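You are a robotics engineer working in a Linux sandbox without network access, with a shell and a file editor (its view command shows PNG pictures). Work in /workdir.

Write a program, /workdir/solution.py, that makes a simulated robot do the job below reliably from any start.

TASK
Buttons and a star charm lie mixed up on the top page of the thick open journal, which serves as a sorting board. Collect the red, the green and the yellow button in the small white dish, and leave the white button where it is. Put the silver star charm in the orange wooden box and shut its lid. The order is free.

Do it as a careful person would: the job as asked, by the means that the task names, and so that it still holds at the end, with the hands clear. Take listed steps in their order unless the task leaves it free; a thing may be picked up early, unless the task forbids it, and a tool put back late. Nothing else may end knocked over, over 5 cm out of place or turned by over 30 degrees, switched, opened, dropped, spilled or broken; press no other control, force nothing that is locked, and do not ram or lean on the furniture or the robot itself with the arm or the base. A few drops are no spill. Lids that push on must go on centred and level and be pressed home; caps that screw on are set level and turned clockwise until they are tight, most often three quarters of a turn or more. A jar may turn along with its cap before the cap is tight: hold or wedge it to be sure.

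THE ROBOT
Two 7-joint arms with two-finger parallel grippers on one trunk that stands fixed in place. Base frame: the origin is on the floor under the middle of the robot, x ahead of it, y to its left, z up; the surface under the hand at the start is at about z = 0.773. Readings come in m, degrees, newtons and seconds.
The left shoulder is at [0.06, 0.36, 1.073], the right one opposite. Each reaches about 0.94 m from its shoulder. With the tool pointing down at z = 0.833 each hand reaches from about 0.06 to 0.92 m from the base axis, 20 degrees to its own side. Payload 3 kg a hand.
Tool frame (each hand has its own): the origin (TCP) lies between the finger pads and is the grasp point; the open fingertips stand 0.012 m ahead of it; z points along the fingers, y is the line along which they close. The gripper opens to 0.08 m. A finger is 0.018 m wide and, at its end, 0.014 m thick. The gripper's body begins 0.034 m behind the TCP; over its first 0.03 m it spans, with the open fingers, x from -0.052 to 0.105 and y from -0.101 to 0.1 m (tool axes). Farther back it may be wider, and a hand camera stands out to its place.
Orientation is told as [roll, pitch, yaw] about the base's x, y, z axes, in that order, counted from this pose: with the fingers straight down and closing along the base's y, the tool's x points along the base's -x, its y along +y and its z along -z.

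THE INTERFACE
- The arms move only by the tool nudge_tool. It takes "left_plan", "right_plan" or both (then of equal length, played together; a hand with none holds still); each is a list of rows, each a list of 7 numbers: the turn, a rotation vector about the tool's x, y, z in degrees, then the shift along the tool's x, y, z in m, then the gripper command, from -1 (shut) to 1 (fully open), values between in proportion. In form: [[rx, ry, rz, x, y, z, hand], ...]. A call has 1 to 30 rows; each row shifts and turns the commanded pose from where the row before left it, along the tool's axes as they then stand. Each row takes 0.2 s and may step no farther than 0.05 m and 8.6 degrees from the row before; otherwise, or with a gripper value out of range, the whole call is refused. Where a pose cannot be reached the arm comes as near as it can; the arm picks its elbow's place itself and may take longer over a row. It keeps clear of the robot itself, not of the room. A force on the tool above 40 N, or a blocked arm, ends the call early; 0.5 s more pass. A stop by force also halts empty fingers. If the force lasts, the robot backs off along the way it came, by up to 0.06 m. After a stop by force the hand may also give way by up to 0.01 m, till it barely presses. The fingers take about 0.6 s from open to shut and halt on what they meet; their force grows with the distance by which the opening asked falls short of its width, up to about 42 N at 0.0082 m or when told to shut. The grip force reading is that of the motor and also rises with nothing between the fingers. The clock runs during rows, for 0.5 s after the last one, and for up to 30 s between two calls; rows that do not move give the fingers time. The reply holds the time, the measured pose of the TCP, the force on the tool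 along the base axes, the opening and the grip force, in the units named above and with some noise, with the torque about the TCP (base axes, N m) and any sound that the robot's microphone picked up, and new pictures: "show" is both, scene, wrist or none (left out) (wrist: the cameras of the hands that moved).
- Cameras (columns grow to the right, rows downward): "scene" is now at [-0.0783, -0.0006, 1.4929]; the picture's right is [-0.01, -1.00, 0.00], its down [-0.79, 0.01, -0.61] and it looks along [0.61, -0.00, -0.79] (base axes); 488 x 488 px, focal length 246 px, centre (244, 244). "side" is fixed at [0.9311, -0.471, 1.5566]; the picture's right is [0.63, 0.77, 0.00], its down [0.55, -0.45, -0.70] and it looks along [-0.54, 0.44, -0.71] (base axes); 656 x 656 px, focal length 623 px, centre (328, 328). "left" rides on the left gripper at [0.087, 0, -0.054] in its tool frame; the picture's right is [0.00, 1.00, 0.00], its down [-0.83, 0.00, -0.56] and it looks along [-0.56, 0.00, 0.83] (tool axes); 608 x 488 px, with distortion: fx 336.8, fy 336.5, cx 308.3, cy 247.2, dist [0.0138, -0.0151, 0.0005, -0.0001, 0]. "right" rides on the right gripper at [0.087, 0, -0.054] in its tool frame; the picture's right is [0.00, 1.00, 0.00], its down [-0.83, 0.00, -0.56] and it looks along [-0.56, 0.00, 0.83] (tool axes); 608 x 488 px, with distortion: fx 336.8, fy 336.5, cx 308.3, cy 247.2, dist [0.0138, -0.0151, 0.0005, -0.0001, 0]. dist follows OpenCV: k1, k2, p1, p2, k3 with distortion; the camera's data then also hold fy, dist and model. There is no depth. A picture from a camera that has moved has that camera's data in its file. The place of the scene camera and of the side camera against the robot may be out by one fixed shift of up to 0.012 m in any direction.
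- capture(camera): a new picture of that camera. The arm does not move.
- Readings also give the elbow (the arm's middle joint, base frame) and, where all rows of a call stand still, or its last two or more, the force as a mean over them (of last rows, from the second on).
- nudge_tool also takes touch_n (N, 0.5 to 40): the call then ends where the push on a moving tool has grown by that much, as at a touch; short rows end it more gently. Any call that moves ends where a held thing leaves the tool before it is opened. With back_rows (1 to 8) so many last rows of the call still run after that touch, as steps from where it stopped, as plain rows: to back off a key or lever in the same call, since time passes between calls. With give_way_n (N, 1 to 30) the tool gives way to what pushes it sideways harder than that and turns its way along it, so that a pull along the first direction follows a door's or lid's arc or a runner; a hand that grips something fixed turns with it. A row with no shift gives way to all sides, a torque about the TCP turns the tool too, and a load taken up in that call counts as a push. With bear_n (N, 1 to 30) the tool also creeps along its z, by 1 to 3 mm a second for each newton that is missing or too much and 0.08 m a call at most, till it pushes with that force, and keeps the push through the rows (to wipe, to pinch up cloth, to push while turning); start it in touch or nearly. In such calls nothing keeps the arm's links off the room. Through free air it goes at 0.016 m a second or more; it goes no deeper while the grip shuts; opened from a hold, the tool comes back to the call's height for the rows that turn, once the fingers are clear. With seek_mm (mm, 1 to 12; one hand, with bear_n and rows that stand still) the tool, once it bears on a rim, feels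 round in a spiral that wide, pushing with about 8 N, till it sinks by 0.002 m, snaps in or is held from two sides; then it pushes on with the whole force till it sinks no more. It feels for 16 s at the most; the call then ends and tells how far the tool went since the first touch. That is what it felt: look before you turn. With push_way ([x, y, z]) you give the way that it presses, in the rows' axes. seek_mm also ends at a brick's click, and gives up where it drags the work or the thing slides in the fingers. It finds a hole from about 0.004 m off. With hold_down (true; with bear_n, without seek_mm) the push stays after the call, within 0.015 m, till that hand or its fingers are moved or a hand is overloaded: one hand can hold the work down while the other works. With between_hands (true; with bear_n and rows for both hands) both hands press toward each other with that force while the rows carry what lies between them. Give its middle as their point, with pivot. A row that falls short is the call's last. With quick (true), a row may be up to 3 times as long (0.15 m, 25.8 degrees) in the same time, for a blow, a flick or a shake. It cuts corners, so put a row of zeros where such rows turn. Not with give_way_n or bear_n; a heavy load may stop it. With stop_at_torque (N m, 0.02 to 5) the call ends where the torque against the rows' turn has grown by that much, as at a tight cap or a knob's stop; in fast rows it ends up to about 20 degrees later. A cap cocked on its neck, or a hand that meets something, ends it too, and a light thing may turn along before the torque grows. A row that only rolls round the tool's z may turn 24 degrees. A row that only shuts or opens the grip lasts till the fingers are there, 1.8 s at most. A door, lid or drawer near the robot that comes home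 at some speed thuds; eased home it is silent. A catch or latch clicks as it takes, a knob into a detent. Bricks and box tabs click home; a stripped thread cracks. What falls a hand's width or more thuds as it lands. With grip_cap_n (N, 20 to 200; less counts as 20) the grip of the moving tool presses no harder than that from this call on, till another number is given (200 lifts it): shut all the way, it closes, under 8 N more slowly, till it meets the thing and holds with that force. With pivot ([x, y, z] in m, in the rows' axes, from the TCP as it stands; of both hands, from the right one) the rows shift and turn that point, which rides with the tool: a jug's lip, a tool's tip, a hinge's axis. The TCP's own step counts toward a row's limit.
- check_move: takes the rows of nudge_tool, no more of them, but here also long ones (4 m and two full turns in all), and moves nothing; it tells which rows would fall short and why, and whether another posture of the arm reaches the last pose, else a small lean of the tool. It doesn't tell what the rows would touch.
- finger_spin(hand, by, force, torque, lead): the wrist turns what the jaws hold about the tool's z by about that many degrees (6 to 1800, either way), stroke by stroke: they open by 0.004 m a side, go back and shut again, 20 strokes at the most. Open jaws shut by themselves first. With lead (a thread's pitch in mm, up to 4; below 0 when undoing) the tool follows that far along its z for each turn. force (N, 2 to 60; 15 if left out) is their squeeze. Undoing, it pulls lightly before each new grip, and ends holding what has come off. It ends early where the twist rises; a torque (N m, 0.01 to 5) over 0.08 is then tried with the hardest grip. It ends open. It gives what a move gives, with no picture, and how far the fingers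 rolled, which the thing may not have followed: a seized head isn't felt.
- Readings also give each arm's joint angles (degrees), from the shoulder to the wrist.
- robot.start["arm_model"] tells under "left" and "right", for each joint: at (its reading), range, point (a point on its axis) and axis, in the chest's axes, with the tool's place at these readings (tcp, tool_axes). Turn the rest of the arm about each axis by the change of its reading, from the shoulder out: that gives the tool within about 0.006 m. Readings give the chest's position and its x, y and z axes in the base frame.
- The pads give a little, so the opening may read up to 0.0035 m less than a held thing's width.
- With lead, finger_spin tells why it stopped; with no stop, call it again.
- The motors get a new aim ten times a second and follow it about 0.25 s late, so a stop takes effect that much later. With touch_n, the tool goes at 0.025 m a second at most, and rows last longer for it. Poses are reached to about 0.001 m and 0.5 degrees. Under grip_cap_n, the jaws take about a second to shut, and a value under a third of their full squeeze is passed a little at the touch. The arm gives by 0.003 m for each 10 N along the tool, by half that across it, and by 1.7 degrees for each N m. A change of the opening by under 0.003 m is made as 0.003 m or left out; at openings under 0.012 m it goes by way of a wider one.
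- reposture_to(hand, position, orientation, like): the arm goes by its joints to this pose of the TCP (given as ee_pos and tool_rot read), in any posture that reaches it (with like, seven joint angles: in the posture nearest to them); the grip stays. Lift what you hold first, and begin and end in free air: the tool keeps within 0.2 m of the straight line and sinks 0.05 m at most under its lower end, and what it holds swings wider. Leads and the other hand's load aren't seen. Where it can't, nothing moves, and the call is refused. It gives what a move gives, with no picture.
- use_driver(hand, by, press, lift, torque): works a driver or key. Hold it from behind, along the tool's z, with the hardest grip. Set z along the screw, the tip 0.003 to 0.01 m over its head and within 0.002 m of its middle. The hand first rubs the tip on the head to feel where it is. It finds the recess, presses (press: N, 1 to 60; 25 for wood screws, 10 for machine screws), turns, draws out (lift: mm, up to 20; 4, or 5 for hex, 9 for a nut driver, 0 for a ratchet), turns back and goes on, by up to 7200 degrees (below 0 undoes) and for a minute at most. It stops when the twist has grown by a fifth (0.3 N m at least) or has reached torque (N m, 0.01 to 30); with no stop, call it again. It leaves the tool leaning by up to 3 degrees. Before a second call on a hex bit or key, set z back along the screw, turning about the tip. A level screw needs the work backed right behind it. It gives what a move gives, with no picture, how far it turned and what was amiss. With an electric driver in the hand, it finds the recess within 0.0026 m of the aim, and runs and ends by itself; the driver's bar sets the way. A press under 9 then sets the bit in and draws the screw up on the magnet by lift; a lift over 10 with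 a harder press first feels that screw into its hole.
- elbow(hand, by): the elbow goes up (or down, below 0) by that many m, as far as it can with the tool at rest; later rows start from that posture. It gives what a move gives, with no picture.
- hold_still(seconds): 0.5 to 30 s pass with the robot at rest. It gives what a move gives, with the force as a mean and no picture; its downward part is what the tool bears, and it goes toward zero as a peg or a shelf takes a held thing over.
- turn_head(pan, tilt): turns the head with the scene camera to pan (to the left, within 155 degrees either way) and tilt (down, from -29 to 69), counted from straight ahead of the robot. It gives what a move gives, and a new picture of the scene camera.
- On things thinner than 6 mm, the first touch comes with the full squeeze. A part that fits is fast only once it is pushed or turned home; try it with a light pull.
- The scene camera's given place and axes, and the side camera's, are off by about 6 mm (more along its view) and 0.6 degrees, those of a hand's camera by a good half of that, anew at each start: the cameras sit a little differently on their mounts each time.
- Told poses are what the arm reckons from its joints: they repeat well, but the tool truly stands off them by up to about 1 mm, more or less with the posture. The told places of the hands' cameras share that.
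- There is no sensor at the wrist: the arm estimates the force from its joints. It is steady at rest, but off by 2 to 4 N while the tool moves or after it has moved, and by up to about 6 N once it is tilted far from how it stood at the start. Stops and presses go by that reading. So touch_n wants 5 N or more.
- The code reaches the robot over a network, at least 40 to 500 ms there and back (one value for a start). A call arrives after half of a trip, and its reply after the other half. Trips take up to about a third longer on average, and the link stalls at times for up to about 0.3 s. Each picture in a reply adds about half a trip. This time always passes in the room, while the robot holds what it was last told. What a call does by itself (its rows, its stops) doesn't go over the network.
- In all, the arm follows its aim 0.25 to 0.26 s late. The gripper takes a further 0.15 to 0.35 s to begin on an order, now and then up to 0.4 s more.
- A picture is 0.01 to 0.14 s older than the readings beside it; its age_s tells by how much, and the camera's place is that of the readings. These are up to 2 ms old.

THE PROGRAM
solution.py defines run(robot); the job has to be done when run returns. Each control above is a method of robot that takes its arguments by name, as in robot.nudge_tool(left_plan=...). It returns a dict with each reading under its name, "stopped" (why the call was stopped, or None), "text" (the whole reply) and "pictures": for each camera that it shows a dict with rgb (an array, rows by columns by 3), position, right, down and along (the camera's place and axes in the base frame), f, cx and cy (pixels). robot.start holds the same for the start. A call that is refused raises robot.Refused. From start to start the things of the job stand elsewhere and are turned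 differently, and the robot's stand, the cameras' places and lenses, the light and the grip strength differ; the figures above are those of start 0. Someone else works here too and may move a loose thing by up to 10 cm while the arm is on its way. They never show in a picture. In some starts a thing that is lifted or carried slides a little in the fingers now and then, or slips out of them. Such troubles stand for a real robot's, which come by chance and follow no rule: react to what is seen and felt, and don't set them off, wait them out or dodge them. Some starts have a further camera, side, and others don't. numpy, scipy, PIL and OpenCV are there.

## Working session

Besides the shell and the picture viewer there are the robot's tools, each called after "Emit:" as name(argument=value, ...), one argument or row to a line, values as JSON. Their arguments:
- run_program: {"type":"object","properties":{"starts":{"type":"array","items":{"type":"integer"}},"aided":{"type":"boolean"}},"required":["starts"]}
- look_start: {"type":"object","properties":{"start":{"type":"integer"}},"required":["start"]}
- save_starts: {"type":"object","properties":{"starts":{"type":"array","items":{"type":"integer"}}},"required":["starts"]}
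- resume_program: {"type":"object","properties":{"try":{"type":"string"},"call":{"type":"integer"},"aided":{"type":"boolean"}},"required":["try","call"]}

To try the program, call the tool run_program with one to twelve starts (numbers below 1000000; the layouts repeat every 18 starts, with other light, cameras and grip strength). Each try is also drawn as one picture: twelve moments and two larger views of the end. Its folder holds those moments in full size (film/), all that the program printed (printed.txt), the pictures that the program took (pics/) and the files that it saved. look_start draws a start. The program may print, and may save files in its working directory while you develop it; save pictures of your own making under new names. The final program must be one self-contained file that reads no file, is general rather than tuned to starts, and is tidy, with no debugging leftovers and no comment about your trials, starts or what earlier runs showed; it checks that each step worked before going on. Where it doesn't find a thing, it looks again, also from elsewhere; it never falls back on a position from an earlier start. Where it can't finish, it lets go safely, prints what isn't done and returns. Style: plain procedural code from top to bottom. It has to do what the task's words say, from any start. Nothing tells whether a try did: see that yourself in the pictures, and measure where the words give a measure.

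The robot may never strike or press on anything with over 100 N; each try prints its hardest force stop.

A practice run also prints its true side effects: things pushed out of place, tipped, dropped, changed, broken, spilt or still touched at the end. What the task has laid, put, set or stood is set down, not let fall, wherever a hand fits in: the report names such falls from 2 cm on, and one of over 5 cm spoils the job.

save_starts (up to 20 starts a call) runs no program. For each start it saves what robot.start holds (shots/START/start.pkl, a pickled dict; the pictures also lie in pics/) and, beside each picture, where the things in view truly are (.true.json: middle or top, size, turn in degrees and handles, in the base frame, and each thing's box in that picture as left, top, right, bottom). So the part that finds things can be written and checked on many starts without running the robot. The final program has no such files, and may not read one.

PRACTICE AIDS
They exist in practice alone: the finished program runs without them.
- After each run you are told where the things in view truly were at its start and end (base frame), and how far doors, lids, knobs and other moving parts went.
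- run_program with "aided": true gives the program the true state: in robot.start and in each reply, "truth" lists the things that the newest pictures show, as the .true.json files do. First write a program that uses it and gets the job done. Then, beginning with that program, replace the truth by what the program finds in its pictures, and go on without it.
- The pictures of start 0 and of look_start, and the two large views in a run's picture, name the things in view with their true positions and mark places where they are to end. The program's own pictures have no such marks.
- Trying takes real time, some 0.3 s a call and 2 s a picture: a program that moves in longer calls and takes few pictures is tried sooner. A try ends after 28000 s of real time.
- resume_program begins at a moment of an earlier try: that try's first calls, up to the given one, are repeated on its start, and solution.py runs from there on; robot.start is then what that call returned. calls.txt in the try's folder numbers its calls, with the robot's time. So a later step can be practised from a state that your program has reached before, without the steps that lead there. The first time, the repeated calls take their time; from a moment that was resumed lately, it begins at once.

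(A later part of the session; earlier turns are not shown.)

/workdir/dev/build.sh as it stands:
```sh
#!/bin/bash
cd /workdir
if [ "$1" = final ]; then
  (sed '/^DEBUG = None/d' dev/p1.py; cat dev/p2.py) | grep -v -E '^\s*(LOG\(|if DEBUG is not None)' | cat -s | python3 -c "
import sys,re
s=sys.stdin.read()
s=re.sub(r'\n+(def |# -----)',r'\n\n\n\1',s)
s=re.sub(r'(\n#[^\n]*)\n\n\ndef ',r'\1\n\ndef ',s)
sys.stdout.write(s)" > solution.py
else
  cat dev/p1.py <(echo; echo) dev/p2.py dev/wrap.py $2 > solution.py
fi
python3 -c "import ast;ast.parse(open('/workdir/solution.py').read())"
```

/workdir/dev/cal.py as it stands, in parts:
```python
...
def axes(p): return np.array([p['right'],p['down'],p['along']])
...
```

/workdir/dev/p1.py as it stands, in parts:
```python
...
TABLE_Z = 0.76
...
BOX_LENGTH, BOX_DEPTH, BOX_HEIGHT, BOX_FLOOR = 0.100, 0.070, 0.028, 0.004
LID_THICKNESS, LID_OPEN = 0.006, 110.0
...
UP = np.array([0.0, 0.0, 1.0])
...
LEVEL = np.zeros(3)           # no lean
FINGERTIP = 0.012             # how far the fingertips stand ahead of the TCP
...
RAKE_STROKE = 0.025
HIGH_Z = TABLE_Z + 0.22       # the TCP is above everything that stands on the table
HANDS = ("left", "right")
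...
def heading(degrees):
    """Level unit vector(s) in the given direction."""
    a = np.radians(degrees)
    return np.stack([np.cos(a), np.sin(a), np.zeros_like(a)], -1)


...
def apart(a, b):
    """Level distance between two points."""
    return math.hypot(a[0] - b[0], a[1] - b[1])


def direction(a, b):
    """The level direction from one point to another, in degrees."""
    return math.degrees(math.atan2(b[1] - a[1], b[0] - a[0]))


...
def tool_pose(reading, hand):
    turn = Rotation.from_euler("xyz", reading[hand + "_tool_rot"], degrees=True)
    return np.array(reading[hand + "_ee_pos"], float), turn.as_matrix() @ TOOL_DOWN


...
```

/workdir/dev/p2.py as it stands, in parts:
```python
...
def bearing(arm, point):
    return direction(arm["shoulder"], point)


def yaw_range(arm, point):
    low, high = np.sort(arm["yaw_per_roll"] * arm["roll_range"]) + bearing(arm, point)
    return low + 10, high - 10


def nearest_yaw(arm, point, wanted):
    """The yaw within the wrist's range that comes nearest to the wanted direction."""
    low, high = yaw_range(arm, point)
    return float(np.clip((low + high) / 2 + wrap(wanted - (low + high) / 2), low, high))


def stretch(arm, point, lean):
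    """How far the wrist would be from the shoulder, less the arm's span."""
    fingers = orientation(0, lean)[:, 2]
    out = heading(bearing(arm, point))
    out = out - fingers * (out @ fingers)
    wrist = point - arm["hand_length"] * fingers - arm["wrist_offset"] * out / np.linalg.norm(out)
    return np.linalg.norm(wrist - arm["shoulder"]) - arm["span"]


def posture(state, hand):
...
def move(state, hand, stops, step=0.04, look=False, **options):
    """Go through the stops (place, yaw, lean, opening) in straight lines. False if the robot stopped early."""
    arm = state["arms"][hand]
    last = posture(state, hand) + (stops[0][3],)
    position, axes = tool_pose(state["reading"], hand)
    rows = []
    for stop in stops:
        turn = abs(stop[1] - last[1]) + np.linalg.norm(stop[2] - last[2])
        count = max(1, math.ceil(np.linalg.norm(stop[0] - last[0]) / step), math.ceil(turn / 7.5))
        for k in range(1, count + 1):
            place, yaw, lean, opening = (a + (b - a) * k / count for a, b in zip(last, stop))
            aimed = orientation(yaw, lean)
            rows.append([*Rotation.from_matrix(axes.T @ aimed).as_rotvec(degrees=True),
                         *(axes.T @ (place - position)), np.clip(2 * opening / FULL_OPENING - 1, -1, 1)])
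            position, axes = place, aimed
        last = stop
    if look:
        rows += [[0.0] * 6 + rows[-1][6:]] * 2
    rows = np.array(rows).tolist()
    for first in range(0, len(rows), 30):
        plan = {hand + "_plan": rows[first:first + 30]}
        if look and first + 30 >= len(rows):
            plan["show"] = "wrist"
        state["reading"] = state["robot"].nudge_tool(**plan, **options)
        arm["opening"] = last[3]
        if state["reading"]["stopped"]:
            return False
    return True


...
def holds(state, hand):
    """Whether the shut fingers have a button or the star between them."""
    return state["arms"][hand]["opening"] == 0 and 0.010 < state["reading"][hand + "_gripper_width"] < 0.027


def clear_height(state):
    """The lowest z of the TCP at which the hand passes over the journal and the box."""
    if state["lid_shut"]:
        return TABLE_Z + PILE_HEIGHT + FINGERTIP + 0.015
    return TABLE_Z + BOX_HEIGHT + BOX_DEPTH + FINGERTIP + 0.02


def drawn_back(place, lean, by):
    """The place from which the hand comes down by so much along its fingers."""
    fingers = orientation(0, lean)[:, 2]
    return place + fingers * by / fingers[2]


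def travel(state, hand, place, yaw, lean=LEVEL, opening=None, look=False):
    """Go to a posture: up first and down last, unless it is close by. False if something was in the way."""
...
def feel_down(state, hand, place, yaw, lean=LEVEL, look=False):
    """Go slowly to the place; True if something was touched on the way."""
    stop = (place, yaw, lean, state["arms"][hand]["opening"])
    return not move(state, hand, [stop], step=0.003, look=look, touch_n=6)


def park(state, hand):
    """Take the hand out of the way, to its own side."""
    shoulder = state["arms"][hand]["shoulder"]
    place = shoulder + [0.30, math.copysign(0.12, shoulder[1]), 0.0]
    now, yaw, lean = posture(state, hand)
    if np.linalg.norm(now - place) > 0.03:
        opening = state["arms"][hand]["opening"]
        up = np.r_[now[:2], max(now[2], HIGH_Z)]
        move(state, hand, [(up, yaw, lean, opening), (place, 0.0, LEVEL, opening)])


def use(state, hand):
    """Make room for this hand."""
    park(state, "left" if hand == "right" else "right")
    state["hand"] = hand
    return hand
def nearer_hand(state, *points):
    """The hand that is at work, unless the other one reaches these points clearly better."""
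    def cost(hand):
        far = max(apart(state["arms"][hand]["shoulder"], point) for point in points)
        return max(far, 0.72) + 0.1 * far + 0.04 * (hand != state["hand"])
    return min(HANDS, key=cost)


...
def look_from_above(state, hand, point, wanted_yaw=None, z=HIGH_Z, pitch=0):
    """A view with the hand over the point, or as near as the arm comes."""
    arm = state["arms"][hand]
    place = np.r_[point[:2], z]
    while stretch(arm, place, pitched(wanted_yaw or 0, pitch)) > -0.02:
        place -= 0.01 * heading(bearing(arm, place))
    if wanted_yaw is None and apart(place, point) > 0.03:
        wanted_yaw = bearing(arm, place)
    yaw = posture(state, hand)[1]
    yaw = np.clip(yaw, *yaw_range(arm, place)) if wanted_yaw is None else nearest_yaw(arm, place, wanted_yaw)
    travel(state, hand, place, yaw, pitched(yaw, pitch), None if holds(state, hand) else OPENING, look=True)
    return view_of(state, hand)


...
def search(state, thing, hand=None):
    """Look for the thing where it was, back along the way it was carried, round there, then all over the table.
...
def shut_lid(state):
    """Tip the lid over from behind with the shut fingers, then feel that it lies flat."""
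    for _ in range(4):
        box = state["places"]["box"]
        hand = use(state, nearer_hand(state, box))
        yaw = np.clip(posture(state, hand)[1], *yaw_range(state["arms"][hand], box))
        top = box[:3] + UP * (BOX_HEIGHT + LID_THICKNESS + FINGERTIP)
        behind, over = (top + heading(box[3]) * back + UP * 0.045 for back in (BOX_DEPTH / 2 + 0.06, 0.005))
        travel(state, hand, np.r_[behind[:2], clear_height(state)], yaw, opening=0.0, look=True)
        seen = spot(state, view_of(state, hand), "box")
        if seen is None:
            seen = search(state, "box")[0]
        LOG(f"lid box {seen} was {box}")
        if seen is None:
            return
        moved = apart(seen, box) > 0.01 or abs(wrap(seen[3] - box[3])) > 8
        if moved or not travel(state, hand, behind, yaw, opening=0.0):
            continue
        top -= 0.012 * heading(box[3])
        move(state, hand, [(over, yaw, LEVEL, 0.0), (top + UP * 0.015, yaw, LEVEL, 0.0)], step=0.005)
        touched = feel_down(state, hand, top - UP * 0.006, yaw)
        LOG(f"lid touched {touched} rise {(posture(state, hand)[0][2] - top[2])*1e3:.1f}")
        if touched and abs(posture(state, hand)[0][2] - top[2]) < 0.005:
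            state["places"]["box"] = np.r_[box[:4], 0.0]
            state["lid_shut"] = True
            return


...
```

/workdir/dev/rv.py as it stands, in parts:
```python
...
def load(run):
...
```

```bash
cd /workdir/dev; python3 - <<'E'
import pickle,numpy as np,re
S,C=pickle.load(open('/workdir/runs/026_start54015/calls.pkl','rb'))
print(S['arm_model']['left']['range'])
for i,(n,a,r) in enumerate(C[:62]):
    if 'left_plan' in a:
        print(i+1,len(a['left_plan']),np.round(r['left_ee_pos'],3),np.round(r['left_tool_rot']),np.round(r['left_joint angles']).astype(int),np.round(r['left_elbow'],2),'OOR' if 'out of reach' in r['text'] else '')
for i,(n,a,r) in enumerate(C):
    if 'out of reach' in r['text']:
        print(i+1,r['text'][:700]); break
E
```

```text
[[-164.0, 164.0], [-99.0, 99.0], [-164.0, 164.0], [6.0, 174.0], [-164.0, 164.0], [-33.0, 179.0], [-209.0, 119.0]]
1 7 [0.419 0.22  1.12 ] [-0. 14.  0.] [  8 -22  10 132   8  83  15] [0.01 0.35 1.4 ] 
4 13 [ 0.679 -0.055  0.979] [0. 0. 0.] [ 24  42  15  71 -11  68  39] [0.3  0.23 1.25] 
5 16 [ 0.621 -0.01   0.908] [   0.   -0. -100.] [  6  36  31  98 -23  53 -53] [0.3  0.29 1.29] 
6 4 [ 0.618 -0.018  0.901] [  -0.    0. -108.] [  7  38  32  96 -24  53 -60] [0.3  0.29 1.28] 
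7 11 [ 0.618 -0.017  0.857] [   0.    0. -108.] [  8  42  30  97 -26  49 -59] [0.32 0.28 1.26] 
8 3 [ 0.62  -0.011  0.846] [   0.    0. -108.] [  8  42  30  97 -27  48 -59] [0.32 0.29 1.26] 
9 10 [ 0.619 -0.012  0.835] [   0.    0. -108.] [  8  44  29  97 -28  47 -58] [0.32 0.28 1.25] 
10 1 [ 0.619 -0.012  0.835] [   0.    0. -108.] [  8  44  29  97 -28  46 -58] [0.32 0.28 1.25] 
11 6 [ 0.619 -0.012  0.86 ] [   0.    0. -108.] [  7  41  30  98 -26  49 -59] [0.31 0.29 1.26] 
12 6 [0.516 0.112 0.89 ] [   0.   -0. -108.] [-10  15  38 133 -16  36 -69] [0.21 0.34 1.36] 
13 1 [0.516 0.111 0.89 ] [   0.    0. -108.] [-10  15  38 133 -16  36 -68] [0.21 0.34 1.36] 
14 1 [0.516 0.111 0.89 ] [   0.    0. -108.] [-10  15  38 133 -16  36 -68] [0.21 0.34 1.36] 
15 15 [0.394 0.256 0.899] [  0.   0. 169.] [ -12  -17   34  164   19   31 -187] [0.05 0.31 1.4 ] 
16 5 [0.394 0.256 0.98 ] [ -0.   0. 169.] [ -10  -31   30  160   20   49 -189] [-0.03  0.3   1.38] 
17 22 [0.415 0.234 0.98 ] [  0.   0. -47.] [-38 -40  59 154  41  57 -59] [-0.03  0.2   1.34] 
18 4 [0.452 0.188 0.98 ] [  0.   0. -47.] [-46 -34  69 145  39  56 -52] [0.01 0.2  1.35] 
19 7 [0.573 0.051 0.981] [  0.  12. -45.] [-93 -41 113 101  34  76 -35] [0.15 0.13 1.29] 
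20 4 [0.524 0.06  0.98 ] [  0.  12. -45.] [-82 -35 106 112  31  72 -34] [0.11 0.15 1.32] 
21 4 [0.564 0.1   0.979] [  0.  12. -44.] [-90 -37 109 109  32  73 -39] [0.14 0.15 1.31] 
22 30 [0.495 0.137 0.904] [  7.  18. 155.] [-132   -4  163  149   34   11 -209] [0.14 0.3  1.38] OOR
23 22 [0.495 0.136 0.9  ] [  6.  18. 154.] [-132   -4  163  149   34   10 -209] [0.15 0.3  1.38] OOR
24 30 [0.496 0.133 0.896] [  6.  18. 153.] [-132   -5  163  148   35   10 -210] [0.15 0.3  1.38] OOR
25 11 [0.497 0.132 0.893] [  5.  17. 152.] [-131   -6  163  148   33   10 -209] [0.15 0.29 1.38] OOR
26 6 [0.49  0.137 0.917] [  5.  17. 152.] [-129   -1  159  150   22   12 -200] [0.13 0.32 1.39] 
27 6 [0.484 0.144 0.947] [  5.  17. 152.] [-119    7  145  152    5   16 -188] [0.12 0.36 1.4 ] 
28 5 [0.514 0.111 0.98 ] [  0.  -0. 152.] [-118   -2  146  131    2   48 -181] [0.14 0.31 1.39] 
29 26 [0.562 0.062 0.98 ] [  0.  12. -45.] [-100  -28  125  106   20   70  -28] [0.16 0.18 1.33] 
30 4 [0.513 0.07  0.98 ] [ -0.  12. -45.] [-92 -19 122 116  14  66 -23] [0.14 0.22 1.36] 
31 4 [0.554 0.111 0.98 ] [  0.  12. -45.] [-98 -23 121 113  17  67 -30] [0.15 0.21 1.35] 
32 10 [0.492 0.112 0.89 ] [ -0. -15.   1.] [-77 -20 114 145  30  17  12] [0.1  0.21 1.36] 
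33 8 [0.499 0.112 0.863] [ -0. -15.   1.] [-88 -23 126 143  36  14   8] [0.12 0.19 1.34] 
34 12 [0.513 0.111 0.817] [ 0. -6.  3.] [-102  -30  137  134   42   24    4] [0.16 0.17 1.32] 
35 5 [0.516 0.113 0.798] [-0. -6. -0.] [-107  -32  142  133   45   22   -3] [0.17 0.16 1.31] 
36 10 [0.517 0.112 0.786] [-0. -6. -0.] [-108  -34  144  132   47   21   -4] [0.18 0.16 1.3 ] 
37 1 [0.517 0.112 0.786] [-0. -6. -0.] [-108  -34  144  132   47   21   -4] [0.18 0.16 1.3 ] 
38 6 [0.515 0.112 0.811] [-0. -6. -0.] [-104  -30  139  134   44   23   -1] [0.16 0.17 1.31] 
39 30 [0.392 0.258 0.9  ] [  0.   0. 168.] [-104   33  111  162  -49   42 -141] [0.1  0.52 1.35] 
40 1 [0.392 0.258 0.9  ] [  0.   0. 168.] [-104   33  111  162  -49   42 -141] [0.1  0.52 1.35] 
41 1 [0.402 0.255 0.891] [ -0.   0. 168.] [ -99   29  106  160  -48   39 -141] [0.12 0.5  1.36] 
42 30 [0.402 0.255 0.799] [  0.   0. 169.] [ -54   21   57  157  -60   20 -132] [0.21 0.45 1.35] 
43 9 [0.402 0.255 0.779] [  0.   0. 169.] [ -47   25   49  155  -68   20 -125] [0.23 0.45 1.34] 
44 1 [0.402 0.255 0.779] [  0.   0. 169.] [ -47   25   49  155  -68   20 -125] [0.23 0.45 1.34] 
45 3 [0.402 0.256 0.809] [  0.   0. 169.] [ -58   19   62  159  -55   20 -136] [0.2  0.44 1.36] 
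46 7 [0.362 0.262 0.89 ] [  0.   0. 169.] [-109   34  114  167  -51   41 -138] [0.08 0.53 1.35] 
47 4 [0.323 0.27  0.89 ] [ -0.   0. 169.] [-118   41  120  174  -54   44 -137] [0.04 0.55 1.34] OOR
48 1 [0.323 0.27  0.89 ] [ -0.  -0. 169.] [-118   41  120  174  -54   44 -137] [0.04 0.55 1.34] OOR
49 10 [0.323 0.27  0.89 ] [ -0.  -0. 169.] [-118   41  120  174  -54   44 -137] [0.04 0.55 1.34] OOR
50 23 [0.402 0.255 0.822] [ -0.  -0. 169.] [ -63   16   69  160  -48   21 -140] [0.18 0.43 1.37] 
51 7 [0.403 0.253 0.801] [  0.   0. 169.] [ -52   20   56  158  -58   19 -133] [0.21 0.44 1.36] 
52 8 [0.324 0.271 0.89 ] [ -0.   0. 169.] [-118   40  121  174  -54   44 -138] [0.04 0.54 1.34] OOR
53 1 [0.324 0.271 0.89 ] [ -0.  -0. 169.] [-118   40  120  174  -54   44 -138] [0.04 0.54 1.34] OOR
54 10 [0.324 0.271 0.89 ] [ -0.  -0. 169.] [-118   40  120  174  -54   44 -137] [0.04 0.54 1.34] OOR
55 22 [0.404 0.254 0.821] [ -0.  -0. 169.] [ -62   16   68  160  -46   20 -141] [0.18 0.43 1.37] 
56 7 [0.403 0.255 0.8  ] [  0.   0. 169.] [ -51   19   54  158  -57   19 -134] [0.21 0.43 1.35] 
57 8 [0.325 0.271 0.889] [  0.   0. 169.] [-119   39  121  174  -54   42 -138] [0.04 0.54 1.34] OOR
58 2 [0.325 0.271 0.89 ] [  0.   0. 169.] [-119   39  121  174  -53   43 -138] [0.04 0.54 1.34] OOR
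59 10 [0.324 0.27  0.89 ] [  0.   0. 169.] [-119   40  121  174  -54   43 -137] [0.04 0.54 1.34] OOR
60 22 [0.404 0.255 0.82 ] [ -0.   0. 169.] [ -61   16   67  160  -47   20 -141] [0.18 0.42 1.37] 
61 7 [0.403 0.253 0.8  ] [  0.  -0. 169.] [ -51   20   55  158  -56   19 -134] [0.21 0.43 1.35] 
62 8 [0.324 0.271 0.89 ] [  0.   0. 169.] [-118   40  120  174  -54   44 -137] [0.04 0.55 1.34] OOR
22 t: 77.5
left_ee_pos: [0.4954, 0.1369, 0.9035]
left_tool_rot: [6.9, 17.7, 154.7]
left_wrist_force: [-0.9, 1.5, 0.1]
left_wrist_torque: [-0.25, 0.04, -0.01]
left_gripper_width: 0.0
left_gripper_force: 16.4
left_joint angles: [-132.4, -3.8, 163.0, 148.9, 34.5, 11.2, -208.6]
left_elbow: [0.1448, 0.3032, 1.3829]
left hand out of reach, approached as far as the arm can: row 27 (row 27: joint 3, 7 at its end (1 is at the shoulder); short by 0.004 m and 4.0 degrees)
right_ee_pos: [0.3597, -0.4801, 1.0739]
right_tool_rot: [-0.1, 0.4, 0.0]
right_wrist_force: [-1.3, 0.0, 0.6]
right_wrist_torque: [0.12, -0.19, -0.05]
right_gripper_width: 0.0802
right_gripper_force: 0.0
right_joint angles: [0.8, -44.2, -
```

```bash
cd /workdir/dev; cat > jstat.py <<'E'
import pickle,numpy as np,glob,os,sys
for d in sorted(glob.glob('/workdir/runs/0*')):
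    k=int(os.path.basename(d)[:3])
    if not os.path.exists(d+'/calls.pkl') or k<int(sys.argv[1]): continue
    S,C=pickle.load(open(d+'/calls.pkl','rb')); o=[]
    for h,sy in (('left',.36),('right',-.36)):
        J=np.array([r[h+'_joint angles'] for n,a,r in C if h+'_joint angles' in r]); P=np.array([r[h+'_ee_pos'] for n,a,r in C if h+'_joint angles' in r]); Y=np.array([r[h+'_tool_rot'][2] for n,a,r in C if h+'_joint angles' in r])
        b=np.degrees(np.arctan2(P[:,1]-sy,P[:,0]-.06)); dev=(Y-(b+J[:,6])+180)%360-180
        o.append(f"{h[0]} j3 {J[:,2].min():.0f}..{J[:,2].max():.0f} j4 {J[:,3].max():.0f} j7 {J[:,6].min():.0f}..{J[:,6].max():.0f} dev {dev.min():.0f}..{dev.max():.0f}")
    print(os.path.basename(d)[:14].replace('start',''),' | '.join(o))
E
python3 jstat.py 21 | tail -45
```

```text
021_10 l j3 -15..-15 j4 156 j7 -12..-12 dev -10..-9 | r j3 0..53 j4 156 j7 -111..118 dev -145..177
022_2 l j3 -17..-17 j4 156 j7 -10..-10 dev -12..-11 | r j3 -3..48 j4 155 j7 -182..73 dev -156..154
023_10 l j3 -15..-15 j4 156 j7 -12..-12 dev -10..-9 | r j3 23..134 j4 154 j7 -144..92 dev -179..178
024_18002 l j3 -17..5 j4 156 j7 -11..16 dev -11..5 | r j3 -10..52 j4 156 j7 -167..109 dev -165..169
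024_18005 l j3 -14..9 j4 156 j7 -13..15 dev -9..6 | r j3 -1..61 j4 159 j7 -160..64 dev -175..178
024_18010 l j3 -20..2 j4 156 j7 -8..17 dev -14..4 | r j3 -15..47 j4 156 j7 -155..66 dev -163..120
024_18011 l j3 7..133 j4 174 j7 -147..74 dev -27..43 | r j3 -26..26 j4 156 j7 -166..40 dev -155..50
024_18013 l j3 -34..43 j4 166 j7 -174..111 dev -25..16 | r j3 2..34 j4 156 j7 -143..35 dev -67..124
024_18016 l j3 -10..164 j4 174 j7 -209..68 dev -38..53 | r j3 -15..6 j4 156 j7 -12..24 dev -49..34
025_36000 l j3 7..41 j4 156 j7 -168..58 dev -19..8 | r j3 -19..25 j4 156 j7 -112..31 dev -156..136
025_36001 l j3 8..133 j4 171 j7 -114..69 dev -32..46 | r j3 -28..12 j4 156 j7 -10..77 dev -152..32
025_36003 l j3 -15..7 j4 156 j7 -12..16 dev -10..6 | r j3 -2..43 j4 157 j7 -146..102 dev -151..178
025_36004 l j3 -14..41 j4 156 j7 -45..106 dev -24..12 | r j3 -28..20 j4 156 j7 -96..107 dev -172..145
025_36006 l j3 -12..28 j4 161 j7 -80..14 dev -13..8 | r j3 -12..58 j4 156 j7 -127..51 dev -174..174
025_36007 l j3 -13..10 j4 156 j7 -13..15 dev -9..7 | r j3 -15..35 j4 172 j7 -172..99 dev -142..177
026_54008 l j3 -14..10 j4 156 j7 -14..15 dev -9..6 | r j3 -1..146 j4 161 j7 -172..109 dev -174..158
026_54009 l j3 -29..17 j4 159 j7 -48..101 dev -20..7 | r j3 -12..133 j4 156 j7 -158..113 dev -179..167
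026_54012 l j3 -16..6 j4 156 j7 -11..16 dev -11..5 | r j3 -16..42 j4 168 j7 -63..116 dev -170..173
026_54014 l j3 -16..6 j4 156 j7 -12..16 dev -10..5 | r j3 0..130 j4 155 j7 -121..65 dev -172..169
026_54015 l j3 -28..163 j4 174 j7 -210..117 dev -49..32 | r j3 -21..26 j4 164 j7 -125..26 dev -119..143
```

```bash
cd /workdir/dev; cat > jl.py <<'E'
import pickle,numpy as np,sys,glob
S,C=pickle.load(open(glob.glob(f'/workdir/runs/{sys.argv[1]}')[0]+'/calls.pkl','rb')); h=sys.argv[2]; last=None
for i,(n,a,r) in enumerate(C):
    if h+'_plan' in a or a.get('hand')==h:
        J=np.array(r[h+'_joint angles'])
        if last is None or abs(J[2]-last)>15 or J[3]>170 or n!='nudge_tool':
            print(i+1,n[:3],np.round(r[h+'_ee_pos'],2),round(r[h+'_tool_rot'][2]),np.round(J).astype(int),'OOR' if 'out of reach' in r['text'] else ''); last=J[2]
E
python3 jl.py 024_start18016 left; echo; python3 jl.py 025_start36001 left; echo; python3 jl.py 026_start54014 right;  python3 - <<'E'
import pickle,numpy as np
S=pickle.load(open('/workdir/shots/0/start.pkl','rb'))
for h in ('left','right'):
    m=S['arm_model'][h]; print(h,m['range']); print(np.round(m['point'],3).tolist(), m['tcp']); print(np.round(m['axis'],2).tolist())
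E
```

```text
1 nud [0.42 0.22 1.12] 0 [  3 -23  14 132   9  84  13] 
3 nud [0.36 0.48 1.07] 0 [-11 -42 -10 156  -7  66 -15] 
6 nud [0.7  0.03 0.98] -45 [ 20  47  13  60 -13  86 -12] 
18 nud [0.44 0.32 0.98] -45 [-47 -33  54 153  34  53 -65] 
19 nud [0.33 0.36 0.89] -45 [-50 -59  73 174  69  61 -88] 
20 nud [0.33 0.36 0.85] -45 [-57 -52  84 173  78  54 -93] 
21 nud [0.43 0.34 0.82] -44 [-84 -51 102 153  80  51 -94] 
43 nud [ 0.77 -0.    0.91] -80 [-129  -72  121   50   62   79  -72] 
59 nud [0.81 0.02 0.91] 148 [-130  -62  136   64   50   53 -209] 
60 nud [0.83 0.01 0.87] 139 [-147  -63  163   56   26   47 -209] 
65 nud [ 0.38 -0.09  0.86] 139 [ -93  -23  148  127   22   35 -182] 
72 nud [0.36 0.48 1.07] 0 [-144   64  133  153  -41   83   16] 

1 nud [0.42 0.22 1.12] 0 [ 10 -22   8 132   7  84  16] 
5 nud [ 0.62 -0.01  0.9 ] -100 [  8  36  29  97 -22  52 -54] 
12 nud [0.29 0.16 0.9 ] -131 [  12  -26   38  171   30   34 -110] 
13 nud [0.3  0.17 0.89] -133 [   9  -23   38  171   28   31 -112] 
14 nud [0.3  0.17 0.8 ] -133 [ -2   4  35 170 -21   7 -80] 
15 nud [0.3  0.17 0.78] -133 [  8  11  18 167 -45   5 -62] 
17 nud [0.3  0.17 0.81] -132 [-13   1  51 171  -2   8 -92] 
21 nud [0.3  0.17 0.82] -133 [ -17   -3   61  171   16   10 -105] 
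23 nud [ 0.62 -0.07  0.98] -133 [-105  -45  128   84   36   69 -114] 
35 nud [ 0.35 -0.03  0.88] -102 [-55 -26 112 138  41  39 -77] 
36 nud [ 0.68 -0.05  0.98] -102 [-114  -54  127   69   42   76  -87] 
37 nud [ 0.58 -0.05  0.98] 0 [-88 -53 107  94  52  74  10] 
38 nud [ 0.68 -0.06  0.91] -81 [-112  -60  126   71   47   71  -67] 
42 nud [ 0.57 -0.06  0.98] 0 [-87 -52 108  95  52  73  10] 
46 nud [ 0.67 -0.06  0.91] -67 [-111  -61  123   72   50   72  -55] 
57 nud [ 0.35 -0.03  0.88] -72 [-50 -35 106 137  51  45 -55] 
58 nud [ 0.73 -0.03  0.98] -72 [-123  -62  124   54   48   83  -58] 
60 nud [0.36 0.48 1.07] 0 [-63 -51  36 154  29  73 -48] 

2 nud [ 0.42 -0.22  1.12] 0 [  6 -22  11 132   8  83  14] 
29 nud [ 0.41 -0.12  0.9 ] 117 [  6  -2  28 150   2  32 -84] 
63 nud [ 0.47 -0.27  0.78] 13 [ -5  18  13 150 -18  12  12] 
68 nud [ 0.77 -0.11  0.91] 76 [  1  52  28  69 -24  65 -46] 
79 nud [ 0.51 -0.26  0.98] 28 [-36 -11  49 141  11  46 -24] 
90 nud [ 0.48 -0.27  0.86] 71 [-61  16  68 149 -33  29 -36] 
91 nud [ 0.49 -0.26  0.81] 63 [-42  25  48 144 -46  26 -17] 
95 nud [ 0.48 -0.27  0.88] 63 [-68  11  77 150 -22  30 -35] 
96 nud [ 0.79 -0.1   0.98] 20 [  0  56  38  54 -32  79  11] 
106 nud [ 0.48 -0.27  0.86] 65 [-59  15  66 149 -31  28 -31] 
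107 nud [ 0.48 -0.27  0.98] 65 [-105   26  116  145  -30   51  -31] 
123 nud [ 0.48 -0.27  0.88] -48 [-80 -34  97 146  53  43  22] 
124 nud [ 0.36 -0.48  1.07] 0 [-53 -47  28 155  22  70 -41] 
left [[-164.0, 164.0], [-99.0, 99.0], [-164.0, 164.0], [6.0, 174.0], [-164.0, 164.0], [-33.0, 179.0], [-209.0, 119.0]]
[[0.06, 0.36, 0.0], [0.06, 0.36, 0.0], [0.03, 0.363, 0.314], [0.111, 0.35, 0.322], [0.458, 0.295, 0.147], [0.458, 0.295, 0.147], [0.545, 0.281, 0.04]] [0.5447, 0.2811, -0.0604]
[[0.0, 0.0, -1.0], [0.1, 0.99, 0.0], [0.1, -0.01, -1.0], [0.16, 0.99, 0.01], [-0.77, 0.12, 0.63], [0.16, 0.99, -0.0], [-0.0, 0.0, 1.0]]
right [[-164.0, 164.0], [-99.0, 99.0], [-164.0, 164.0], [6.0, 174.0], [-164.0, 164.0], [-33.0, 179.0], [-209.0, 119.0]]
[[0.06, -0.36, 0.0], [0.06, -0.36, 0.0], [0.038, -0.366, 0.315], [0.115, -0.338, 0.321], [0.468, -0.214, 0.2], [0.468, -0.214, 0.2], [0.55, -0.185, 0.093]] [0.5504, -0.1848, -0.007]
[[0.0, 0.0, 1.0], [-0.26, 0.97, 0.0], [-0.07, -0.02, 1.0], [-0.33, 0.94, -0.01], [0.82, 0.29, -0.5], [-0.33, 0.94, 0.0], [-0.0, -0.0, -1.0]]
```

```bash
cd /workdir/dev; python3 - <<'E'
import pickle,numpy as np,json,glob
from scipy.spatial.transform import Rotation as R
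S=pickle.load(open('/workdir/shots/0/start.pkl','rb'))
m=S['arm_model']['left']; P=np.array(m['point']); A=np.array(m['axis'])
for j in (150,160,165,170,174):
    w=P[3]+R.from_rotvec(A[3]/np.linalg.norm(A[3])*(j-m['at'][3]),degrees=True).apply(P[5]-P[3]); print(j,np.linalg.norm(w-P[1]).round(3))
for s in range(18):
    T=json.load(open(glob.glob(f'/workdir/shots/{s}/pics/*scene.true.json')[0]))
    T=T if isinstance(T,list) else T.get('things',T)
    o=[]
    for t in T:
        if any(k in t['name'] for k in ('box','dish')) and 'lid' not in t['name']:
            p=t.get('middle') or t.get('top'); o.append(f"{t['name'][-8:]} {p[0]:.2f},{p[1]:.2f} L{np.hypot(p[0]-.06,p[1]-.36):.2f} R{np.hypot(p[0]-.06,p[1]+.36):.2f}")
    print(s,o)
E
```

```text
150 0.347
160 0.292
165 0.264
170 0.235
174 0.213Traceback (most recent call last):
  File "<stdin>", line 13, in <module>
TypeError: 'NoneType' object is not subscriptable
```

```bash
cd /workdir/dev; python3 - <<'E'
import pickle,numpy as np,json,glob
for s in range(18):
    T=json.load(open(glob.glob(f'/workdir/shots/{s}/pics/*scene.true.json')[0]))
    T=T if isinstance(T,list) else T.get('things',T)
    if s==0: print([t for t in T if 'box' in t['name']])
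    o=[]
    for t in T:
        if any(k in t['name'] for k in ('box','dish')) and 'lid' not in t['name']:
            p=[v for k,v in t.items() if isinstance(v,list) and len(v)==3][0]; o.append(f"{t['name'][-8:]} {p[0]:.2f},{p[1]:.2f} L{np.hypot(p[0]-.06,p[1]-.36):.2f} R{np.hypot(p[0]-.06,p[1]+.36):.2f}")
    print(s,*o)
E
```

```text
[{'name': 'wooden trinket box', 'centre': [0.483, 0.262, 0.774], 'size': [0.1, 0.07, 0.028], 'yaw': -169.0, 'tilt': 0, 'foot_top_z': [0.76, 0.788], 'box': [160, 230, 182, 258]}, {'name': 'trinket box lid', 'centre': [0.492, 0.213, 0.821], 'handles': [[0.506, 0.202, 0.857]], 'moves': 'turns', 'axis': [0.98, 0.19, 0.0], 'pivot': [0.49, 0.227, 0.788], 'now': 110.0, 'shut_open': [0.0, 110.0], 'box': [179, 216, 185, 250]}]
0 nket box 0.48,0.26 L0.43 R0.75 ket dish 0.47,-0.31 L0.79 R0.42
1 nket box 0.29,0.16 L0.31 R0.57 ket dish 0.35,-0.03 L0.48 R0.44
2 nket box 0.50,0.03 L0.55 R0.59 ket dish 0.45,-0.22 L0.70 R0.41
3 nket box 0.42,0.17 L0.40 R0.64 ket dish 0.45,-0.35 L0.81 R0.39
4 nket box 0.47,0.14 L0.46 R0.65 ket dish 0.47,-0.06 L0.59 R0.51
5 nket box 0.48,0.15 L0.47 R0.66 ket dish 0.40,-0.16 L0.62 R0.39
6 nket box 0.42,0.26 L0.37 R0.72 ket dish 0.39,-0.04 L0.52 R0.46
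7 nket box 0.34,0.13 L0.37 R0.57 ket dish 0.36,-0.26 L0.69 R0.31
8 nket box 0.37,0.12 L0.39 R0.57 ket dish 0.37,-0.14 L0.59 R0.38
9 nket box 0.44,0.28 L0.39 R0.74 ket dish 0.47,-0.20 L0.70 R0.45
10 nket box 0.42,0.03 L0.49 R0.54 ket dish 0.44,-0.10 L0.59 R0.46
11 nket box 0.39,0.31 L0.33 R0.74 ket dish 0.45,-0.04 L0.56 R0.50
12 nket box 0.34,0.13 L0.36 R0.57 ket dish 0.31,-0.13 L0.55 R0.34
13 nket box 0.35,0.15 L0.35 R0.59 ket dish 0.32,-0.19 L0.60 R0.31
14 nket box 0.42,-0.12 L0.59 R0.43 ket dish 0.48,-0.27 L0.76 R0.43
15 nket box 0.39,0.26 L0.35 R0.70 ket dish 0.38,-0.20 L0.65 R0.36
16 nket box 0.42,0.34 L0.36 R0.79 ket dish 0.39,-0.09 L0.55 R0.42
17 nket box 0.41,0.37 L0.36 R0.81 ket dish 0.39,-0.27 L0.71 R0.34
```

```bash
cd /workdir; cd dev; python3 - <<'E'
import glob,re,os,numpy as np
for d in sorted(glob.glob('/workdir/runs/0*')):
    f=d+'/trace.txt'
    if not os.path.exists(f): continue
    t=open(f).read(); m=re.search(r'^survey (.*)$',t,re.M)
    if not m: continue
    P={k:np.array(v.replace(',',' ').split(),float)[:2] for k,v in re.findall(r"'(\w+)': array\(\[([^\]]*)\]",m[1])}
    o=[]
    for k in ('dish','box','red','green','yellow'):
        pat=rf'^{k} \[([^\]]*)\]' if k in('dish','box') else rf'^touch {k} .*pose \[([^\]]*)\]'
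        q=re.findall(pat,t,re.M)
        if q and k in P:
            p=np.array((q[-1] if k in('dish','box') else q[0]).split(),float)[:2]
            if np.linalg.norm(p-P[k])>.025: o.append(f'{k} {P[k].round(2)}->{p.round(2)}')
    if o: print(os.path.basename(d),o)
E
```

```text
008_start14 ['yellow [ 0.81 -0.1 ]->[ 0.83 -0.09]']
008_start16 ['green [0.8 0. ]->[ 0.77 -0.01]']
025_start36003 ['green [ 0.75 -0.04]->[ 0.72 -0.06]']
026_start54014 ['green [ 0.8 -0.1]->[ 0.77 -0.11]']
```

```bash
cd /workdir/dev; python3 - <<'E'
import pickle,numpy as np,glob,os
for run,c in (('026_start54008',70),('026_start54012',62)):
    S,C=pickle.load(open(f'/workdir/runs/{run}/calls.pkl','rb'))
    for i in (c-1,c):
        n,a,r=C[i-1]; h='left' if 'left_plan' in a else 'right'
        print(i,len(a[h+'_plan']),np.round(a[h+'_plan'][0],4),a.get('touch_n'),r['t'],r[h+'_ee_pos'],r[h+'_tool_rot'],r[h+'_wrist_force'],r['stopped'])
import collections,re
cnt=collections.Counter()
for d in sorted(glob.glob('/workdir/runs/02[4-6]*')):
    S,C=pickle.load(open(d+'/calls.pkl','rb'))
    for n,a,r in C:
        if r.get('stopped'): cnt[re.sub(r'[\d.]+','#',r['stopped'])[:100]]+=1
print(cnt)
E
```

```text
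69 5 [-0.06   -0.04   -0.0188 -0.      0.0002  0.0041 -0.1   ] 10 218.3 [0.5153, -0.1017, 0.7923] [0.1, -0.1, 34.7] [1.3, -1.0, -0.5] None
70 10 [ 0.0125  0.0125 -0.0118 -0.     -0.      0.0028 -0.1   ] 6 220.0 [0.5156, -0.1015, 0.7846] [0.1, 0.0, 34.7] [0.3, 0.2, 0.7] stopped in row 5 (right hand): the force on the tool passed its limit at 40 N (the readings are from after the stop); the commanded pose is now the measured one
61 4 [-0.0198  0.      0.0245 -0.     -0.0002  0.0049 -0.1   ] 10 168.2 [0.3696, -0.1276, 0.7856] [0.0, -12.0, -5.6] [-0.1, 1.1, 1.7] None
62 10 [-0.     -0.     -0.     -0.0001  0.0001  0.0029 -0.1   ] 6 170.0 [0.3726, -0.1269, 0.7739] [0.0, -12.0, -5.5] [-0.1, -1.2, 2.8] stopped in row 6 (right hand): the force on the tool passed its limit at 40 N (the readings are from after the stop); the commanded pose is now the measured one
Counter({'stopped in row # (right hand): the force on the tool changed by as much as was asked; the commanded ': 80, 'stopped in row # (left hand): the force on the tool changed by as much as was asked; the commanded p': 39, 'stopped in row # (left hand): the held thing left the tool; the commanded pose is now the measured o': 2, 'stopped in row # (right hand): the held thing left the tool; the commanded pose is now the measured ': 2, 'stopped in row # (right hand): the force on the tool passed its limit at # N (the readings are from ': 2})
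```

```bash
cd /workdir/dev; python3 - <<'E'
p=open('p1.py').read()
p=p.replace("HIGH_Z = TABLE_Z + 0.22 ","FOLDED = 0.187                # the wrist comes no nearer to the shoulder\nROOMY = 0.31                  # from this far out, an upright hand leaves the elbow some play\nHIGH_Z = TABLE_Z + 0.22 ")
open('p1.py','w').write(p)
s=open('p2.py').read()
def rep(a,b):
    global s
    assert s.count(a)==1,(s.count(a),a)
    s=s.replace(a,b)
rep('''    """How far the wrist would be from the shoulder, less the arm's span."""''','''    """By how much the wrist would be too far from the shoulder, or too near to it; below 0 within reach."""''')
rep('''    return np.linalg.norm(wrist - arm["shoulder"]) - arm["span"]
''','''    return max(np.linalg.norm(wrist - arm["shoulder"]) - arm["span"], FOLDED - apart(wrist, arm["shoulder"]))


def roomy_lean(arm, point):
    """The lean that keeps the wrist away from the shoulder when the fingers work close to it."""
    short = max(ROOMY - apart(arm["shoulder"], point), 0)
    return -min(math.degrees(short / arm["hand_length"]), 22) * heading(bearing(arm, point))
''')
rep('''in straight lines. False if the robot stopped early."""''','''in straight lines. False if the hand did not get there."""''')
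rep('''        if state["reading"]["stopped"]:
            return False
    return True
''','''        if state["reading"]["stopped"] or "out of reach" in state["reading"]["text"]:
            return False
    return True
''')
rep('''    return not move(state, hand, [stop], step=0.003, look=look, touch_n=6)
''','''    move(state, hand, [stop], step=0.002, look=look, touch_n=6)
    return bool(state["reading"]["stopped"])
''')
rep('''def park(state, hand):
    """Take the hand out of the way, to its own side."""
    shoulder = state["arms"][hand]["shoulder"]
    place = shoulder + [0.30, math.copysign(0.12, shoulder[1]), 0.0]
    now, yaw, lean = posture(state, hand)
    if np.linalg.norm(now - place) > 0.03:
        opening = state["arms"][hand]["opening"]
        up = np.r_[now[:2], max(now[2], HIGH_Z)]
        move(state, hand, [(up, yaw, lean, opening), (place, 0.0, LEVEL, opening)])


def use(state, hand):
    """Make room for this hand."""
    park(state, "left" if hand == "right" else "right")
''','''def raise_to(state, hand, place, new_yaw):
    """Go up above everything on the table, then to a high place."""
    (now, yaw, lean), opening = posture(state, hand), state["arms"][hand]["opening"]
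    if now[2] < HIGH_Z:
        move(state, hand, [(np.r_[now[:2], HIGH_Z], yaw, lean, opening)])
    return move(state, hand, [(place, new_yaw, LEVEL, opening)])


def park(state, hand):
    """Take the hand out of the way, to its own side."""
    shoulder = state["arms"][hand]["shoulder"]
    place = shoulder + [0.31, math.copysign(0.12, shoulder[1]), 0.0]
    if np.linalg.norm(posture(state, hand)[0] - place) > 0.03:
        raise_to(state, hand, place, 0.0)


def unwind(state, hand):
    """Long ways can wind the shoulder up, which takes from the wrist's range: undo that in free air."""
    arm = state["arms"][hand]
    if abs(state["reading"][hand + "_joint angles"][2]) < 80 or holds(state, hand):
        return
    ahead = bearing(arm, state["page"])
    if raise_to(state, hand, arm["shoulder"] + 0.55 * heading(ahead), ahead):
        reading = state["reading"]
        straight = np.array(reading[hand + "_joint angles"]) * [0, 0, 0, 1, 0, 1, 0]
        try:
            state["reading"] = state["robot"].reposture_to(hand=hand, position=list(reading[hand + "_ee_pos"]),
                                                           orientation=list(reading[hand + "_tool_rot"]),
                                                           like=straight.tolist())
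        except state["robot"].Refused as reason:
            print(f"The {hand} arm keeps its posture:", reason)


def use(state, hand):
    """Make room for this hand, and get its arm ready."""
    park(state, "left" if hand == "right" else "right")
    unwind(state, hand)
''')
rep('''        far = max(apart(state["arms"][hand]["shoulder"], point) for point in points)
        return max(far, 0.72) + 0.1 * far + 0.04 * (hand != state["hand"])
''','''        distances = [apart(state["arms"][hand]["shoulder"], point) for point in points]
        far, cramped = max(distances), max(ROOMY - 0.01 - min(distances), 0)
        return max(far, 0.72) + 0.1 * far + 3 * cramped + 0.04 * (hand != state["hand"])
''')
rep('''        place -= 0.01 * heading(bearing(arm, place))
    if wanted_yaw is None and apart(place, point) > 0.03:
        wanted_yaw = bearing(arm, place)
''','''        place += math.copysign(0.01, 0.5 - apart(arm["shoulder"], place)) * heading(bearing(arm, place))
    if wanted_yaw is None and apart(place, point) > 0.03:
        wanted_yaw = direction(place, point)
''')
rep('''        hand = use(state, nearer_hand(state, box))
        yaw = np.clip(posture(state, hand)[1], *yaw_range(state["arms"][hand], box))
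        top = box[:3] + UP * (BOX_HEIGHT + LID_THICKNESS + FINGERTIP)
        behind, over = (top + heading(box[3]) * back + UP * 0.045 for back in (BOX_DEPTH / 2 + 0.06, 0.005))
        travel(state, hand, np.r_[behind[:2], clear_height(state)], yaw, opening=0.0, look=True)
''','''        top = box[:3] + UP * (BOX_HEIGHT + LID_THICKNESS + FINGERTIP)
        behind, over = (top + heading(box[3]) * back + UP * 0.045 for back in (BOX_DEPTH / 2 + 0.06, 0.005))
        hand = use(state, nearer_hand(state, box, (box[:3] + behind) / 2))
        arm = state["arms"][hand]
        yaw, lean = nearest_yaw(arm, behind, box[3]), roomy_lean(arm, behind)
        travel(state, hand, drawn_back(behind, lean, clear_height(state) - behind[2]), yaw, lean, 0.0, look=True)
''')
rep('''travel(state, hand, behind, yaw, opening=0.0):''','''travel(state, hand, behind, yaw, lean, 0.0):''')
open('p2.py','w').write(s)
E
grep -n "def hand_view" -A22 p1.py; cat drop2.py | head -60
```

```text
316:def hand_view(reading, hand, error, gains):
317-    """The corrected view of a hand's camera, with the fingers masked."""
318-    view = corrected(make_view(reading["pictures"][hand], gains), error)
319-    position, axes = tool_pose(reading, hand)
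320-    half = reading[hand + "_gripper_width"] / 2
321-    pad = corners((-0.0085, 0.010), (half - 0.001, half + 0.015), (-0.008, 0.0095))
322-    shank = np.r_[corners((-0.010, 0.011), (half + 0.006, half + 0.018), (-0.006,)),
323-                  corners((-0.012, 0.013), (half + 0.004, half + 0.029), (-0.040,))]
324-    for part in (pad, shank):
325-        for side in (1, -1):
326-            fill_hull(view["free"], project(view, position + (part * [1, side, 1]) @ axes.T), 0)
327-    return view
328-
329-
330-# ---------------------------------------------------------------- finding things
331-# Each finder gives a list of poses, best first. A pose begins with the middle of the thing's underside.
332-
333-def lies_low(pose, slack):
334-    return in_work_area(pose) and TABLE_Z - slack < pose[2] < TABLE_Z + PILE_HEIGHT + slack
335-
336-
337-def on_table(view, pose):
338-    slack = 0.08 * np.linalg.norm(pose[:3] - view["pos"])


# ---- dev: drop each thing once, at a random point on its way
_carry=carry
def carry(state, hand, thing, pose, view, put):
    seen=state.setdefault('_dropped',set())
    if '_rng' not in state: state['_rng']=np.random.default_rng(int(np.asarray(state['robot'].start['pictures']['scene']['rgb']).sum())%100000)
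    def dropper(state,hand):
        seen.add(thing); arm=state['arms'][hand]; at=arm['picked'][0]
        goal=state['places']['box' if thing=='star' else 'dish'][:3]
        f=state['_rng'].uniform(*FR)
        p=np.r_[at[:2]+(goal[:2]-at[:2])*f,clear_height(state)]
        travel(state,hand,p,np.clip(posture(state,hand)[1],*yaw_range(arm,p)))
        set_opening(state,hand,0.03); set_opening(state,hand,0.0)
        LOG(f'DROPPED {thing} at {p} f {f:.2f}')
        return put(state,hand)
    return _carry(state,hand,thing,pose,view,put if thing in seen else dropper)
FR=(0.1,0.9)
```

```bash
cd /workdir/dev; python3 - <<'E'
import pickle,numpy as np,glob,os
from scipy.spatial.transform import Rotation as R
TD=np.diag([-1.,1,-1])
def tp(r,h): return np.array(r[h+'_ee_pos']),R.from_euler('xyz',r[h+'_tool_rot'],degrees=True).as_matrix()@TD
E=[]
for d in sorted(glob.glob('/workdir/runs/02[4-6]*')):
    S,C=pickle.load(open(d+'/calls.pkl','rb')); last=S
    for i,(n,a,r) in enumerate(C):
        if n!='nudge_tool': continue
        h='left' if 'left_plan' in a else 'right'; p,A=tp(last,h)
        for row in a[h+'_plan']:
            p=p+A@row[3:6]; A=A@R.from_rotvec(row[:3],degrees=True).as_matrix()
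        q,B=tp(r,h); last=r
        if not r['stopped']: E.append((np.linalg.norm(p-q)*1e3,np.degrees(R.from_matrix(A.T@B).magnitude()),'out of reach' in r['text'],'bear_n' in a,os.path.basename(d),i+1))
ok=np.array([e[:2] for e in E if not e[2] and not e[3]]); print(len(ok),np.percentile(ok,[50,99,100],axis=0).round(1))
print([(round(e[0],1),round(e[1],1),e[4],e[5]) for e in sorted(E,reverse=True) if not e[2] and not e[3]][:6])
print([(round(e[0],1),round(e[1],1)) for e in E if e[2]])
E
```

```text
1520 [[0.6 0.2]
 [2.4 0.6]
 [3.5 0.7]]
[(np.float64(3.5), np.float64(0.3), '026_start54009', 104), (np.float64(3.2), np.float64(0.5), '025_start36000', 57), (np.float64(3.0), np.float64(0.4), '024_start18011', 26), (np.float64(2.9), np.float64(0.4), '026_start54015', 42), (np.float64(2.9), np.float64(0.2), '025_start36003', 43), (np.float64(2.9), np.float64(0.4), '024_start18016', 71)]
[(np.float64(17.1), np.float64(21.8)), (np.float64(102.6), np.float64(21.3)), (np.float64(84.7), np.float64(14.7)), (np.float64(28.8), np.float64(5.2)), (np.float64(25.3), np.float64(0.2)), (np.float64(25.4), np.float64(0.1)), (np.float64(45.9), np.float64(0.1)), (np.float64(25.2), np.float64(0.1)), (np.float64(25.8), np.float64(0.1)), (np.float64(46.3), np.float64(0.1)), (np.float64(26.7), np.float64(0.4)), (np.float64(26.8), np.float64(0.3)), (np.float64(46.5), np.float64(0.3)), (np.float64(25.7), np.float64(0.0)), (np.float64(26.0), np.float64(0.1)), (np.float64(46.8), np.float64(0.1))]
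```

```bash
cd /workdir/dev; python3 - <<'E'
s=open('p2.py').read()
def rep(a,b):
    global s
    assert s.count(a)==1,(s.count(a),a)
    s=s.replace(a,b)
rep('''    rows = []
    for stop in stops:''','''    rows, aims = [], []
    for stop in stops:''')
rep('''            position, axes = place, aimed
''','''            position, axes = place, aimed
            aims.append((place, aimed))
''')
rep('''        if state["reading"]["stopped"] or "out of reach" in state["reading"]["text"]:
            return False
''','''        (place, aimed), (position, axes) = aims[:first + 30][-1], tool_pose(state["reading"], hand)
        askew = math.degrees(Rotation.from_matrix(axes.T @ aimed).magnitude())
        if state["reading"]["stopped"] or np.linalg.norm(position - place) > 0.008 or askew > 4:
            return False
''')
open('p2.py','w').write(s)
E
cd ..; dev/build.sh dev dev/drop2.py; cat dev/dr.sh
```

```text
#!/bin/bash
# one line per drop: what happened until the next grip
for f in /workdir/runs/$1*/trace.txt; do echo "== $f"; awk '/^  \[/{n=$1; if($0~/held thing/) printf " SLIP"; if($0~/thud/ && !drop) printf " thud"; next}
/^DROPPED/{printf "\n%s DROP %s", n,$2; drop=0; next}
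/^search .* None/{printf "."; next}
/^search/{gsub(/[\[\]]/,""); printf " found%s(%.3f %.3f)",n,$3,$4; next}
/^ground level/{printf " lv%.3f",$3; next}
/^grasp/{gsub(/[\[\]]/,""); g=sprintf("c%.1f y%.0f p%.0f",$2,$3,$4); next}
/^rake/{printf " RAKE%s",n; next}
/^touch/{printf " t[r%s %s]",$4,substr($6,1,1); next}
/^pick .* failed/{printf " FAIL%s{%s}",n,g; next}
/^grip/{printf " grip%s{%s}",$2,g; next}
/^put .* True/{printf " PUT"; next}
END{print ""}' $f; done
```

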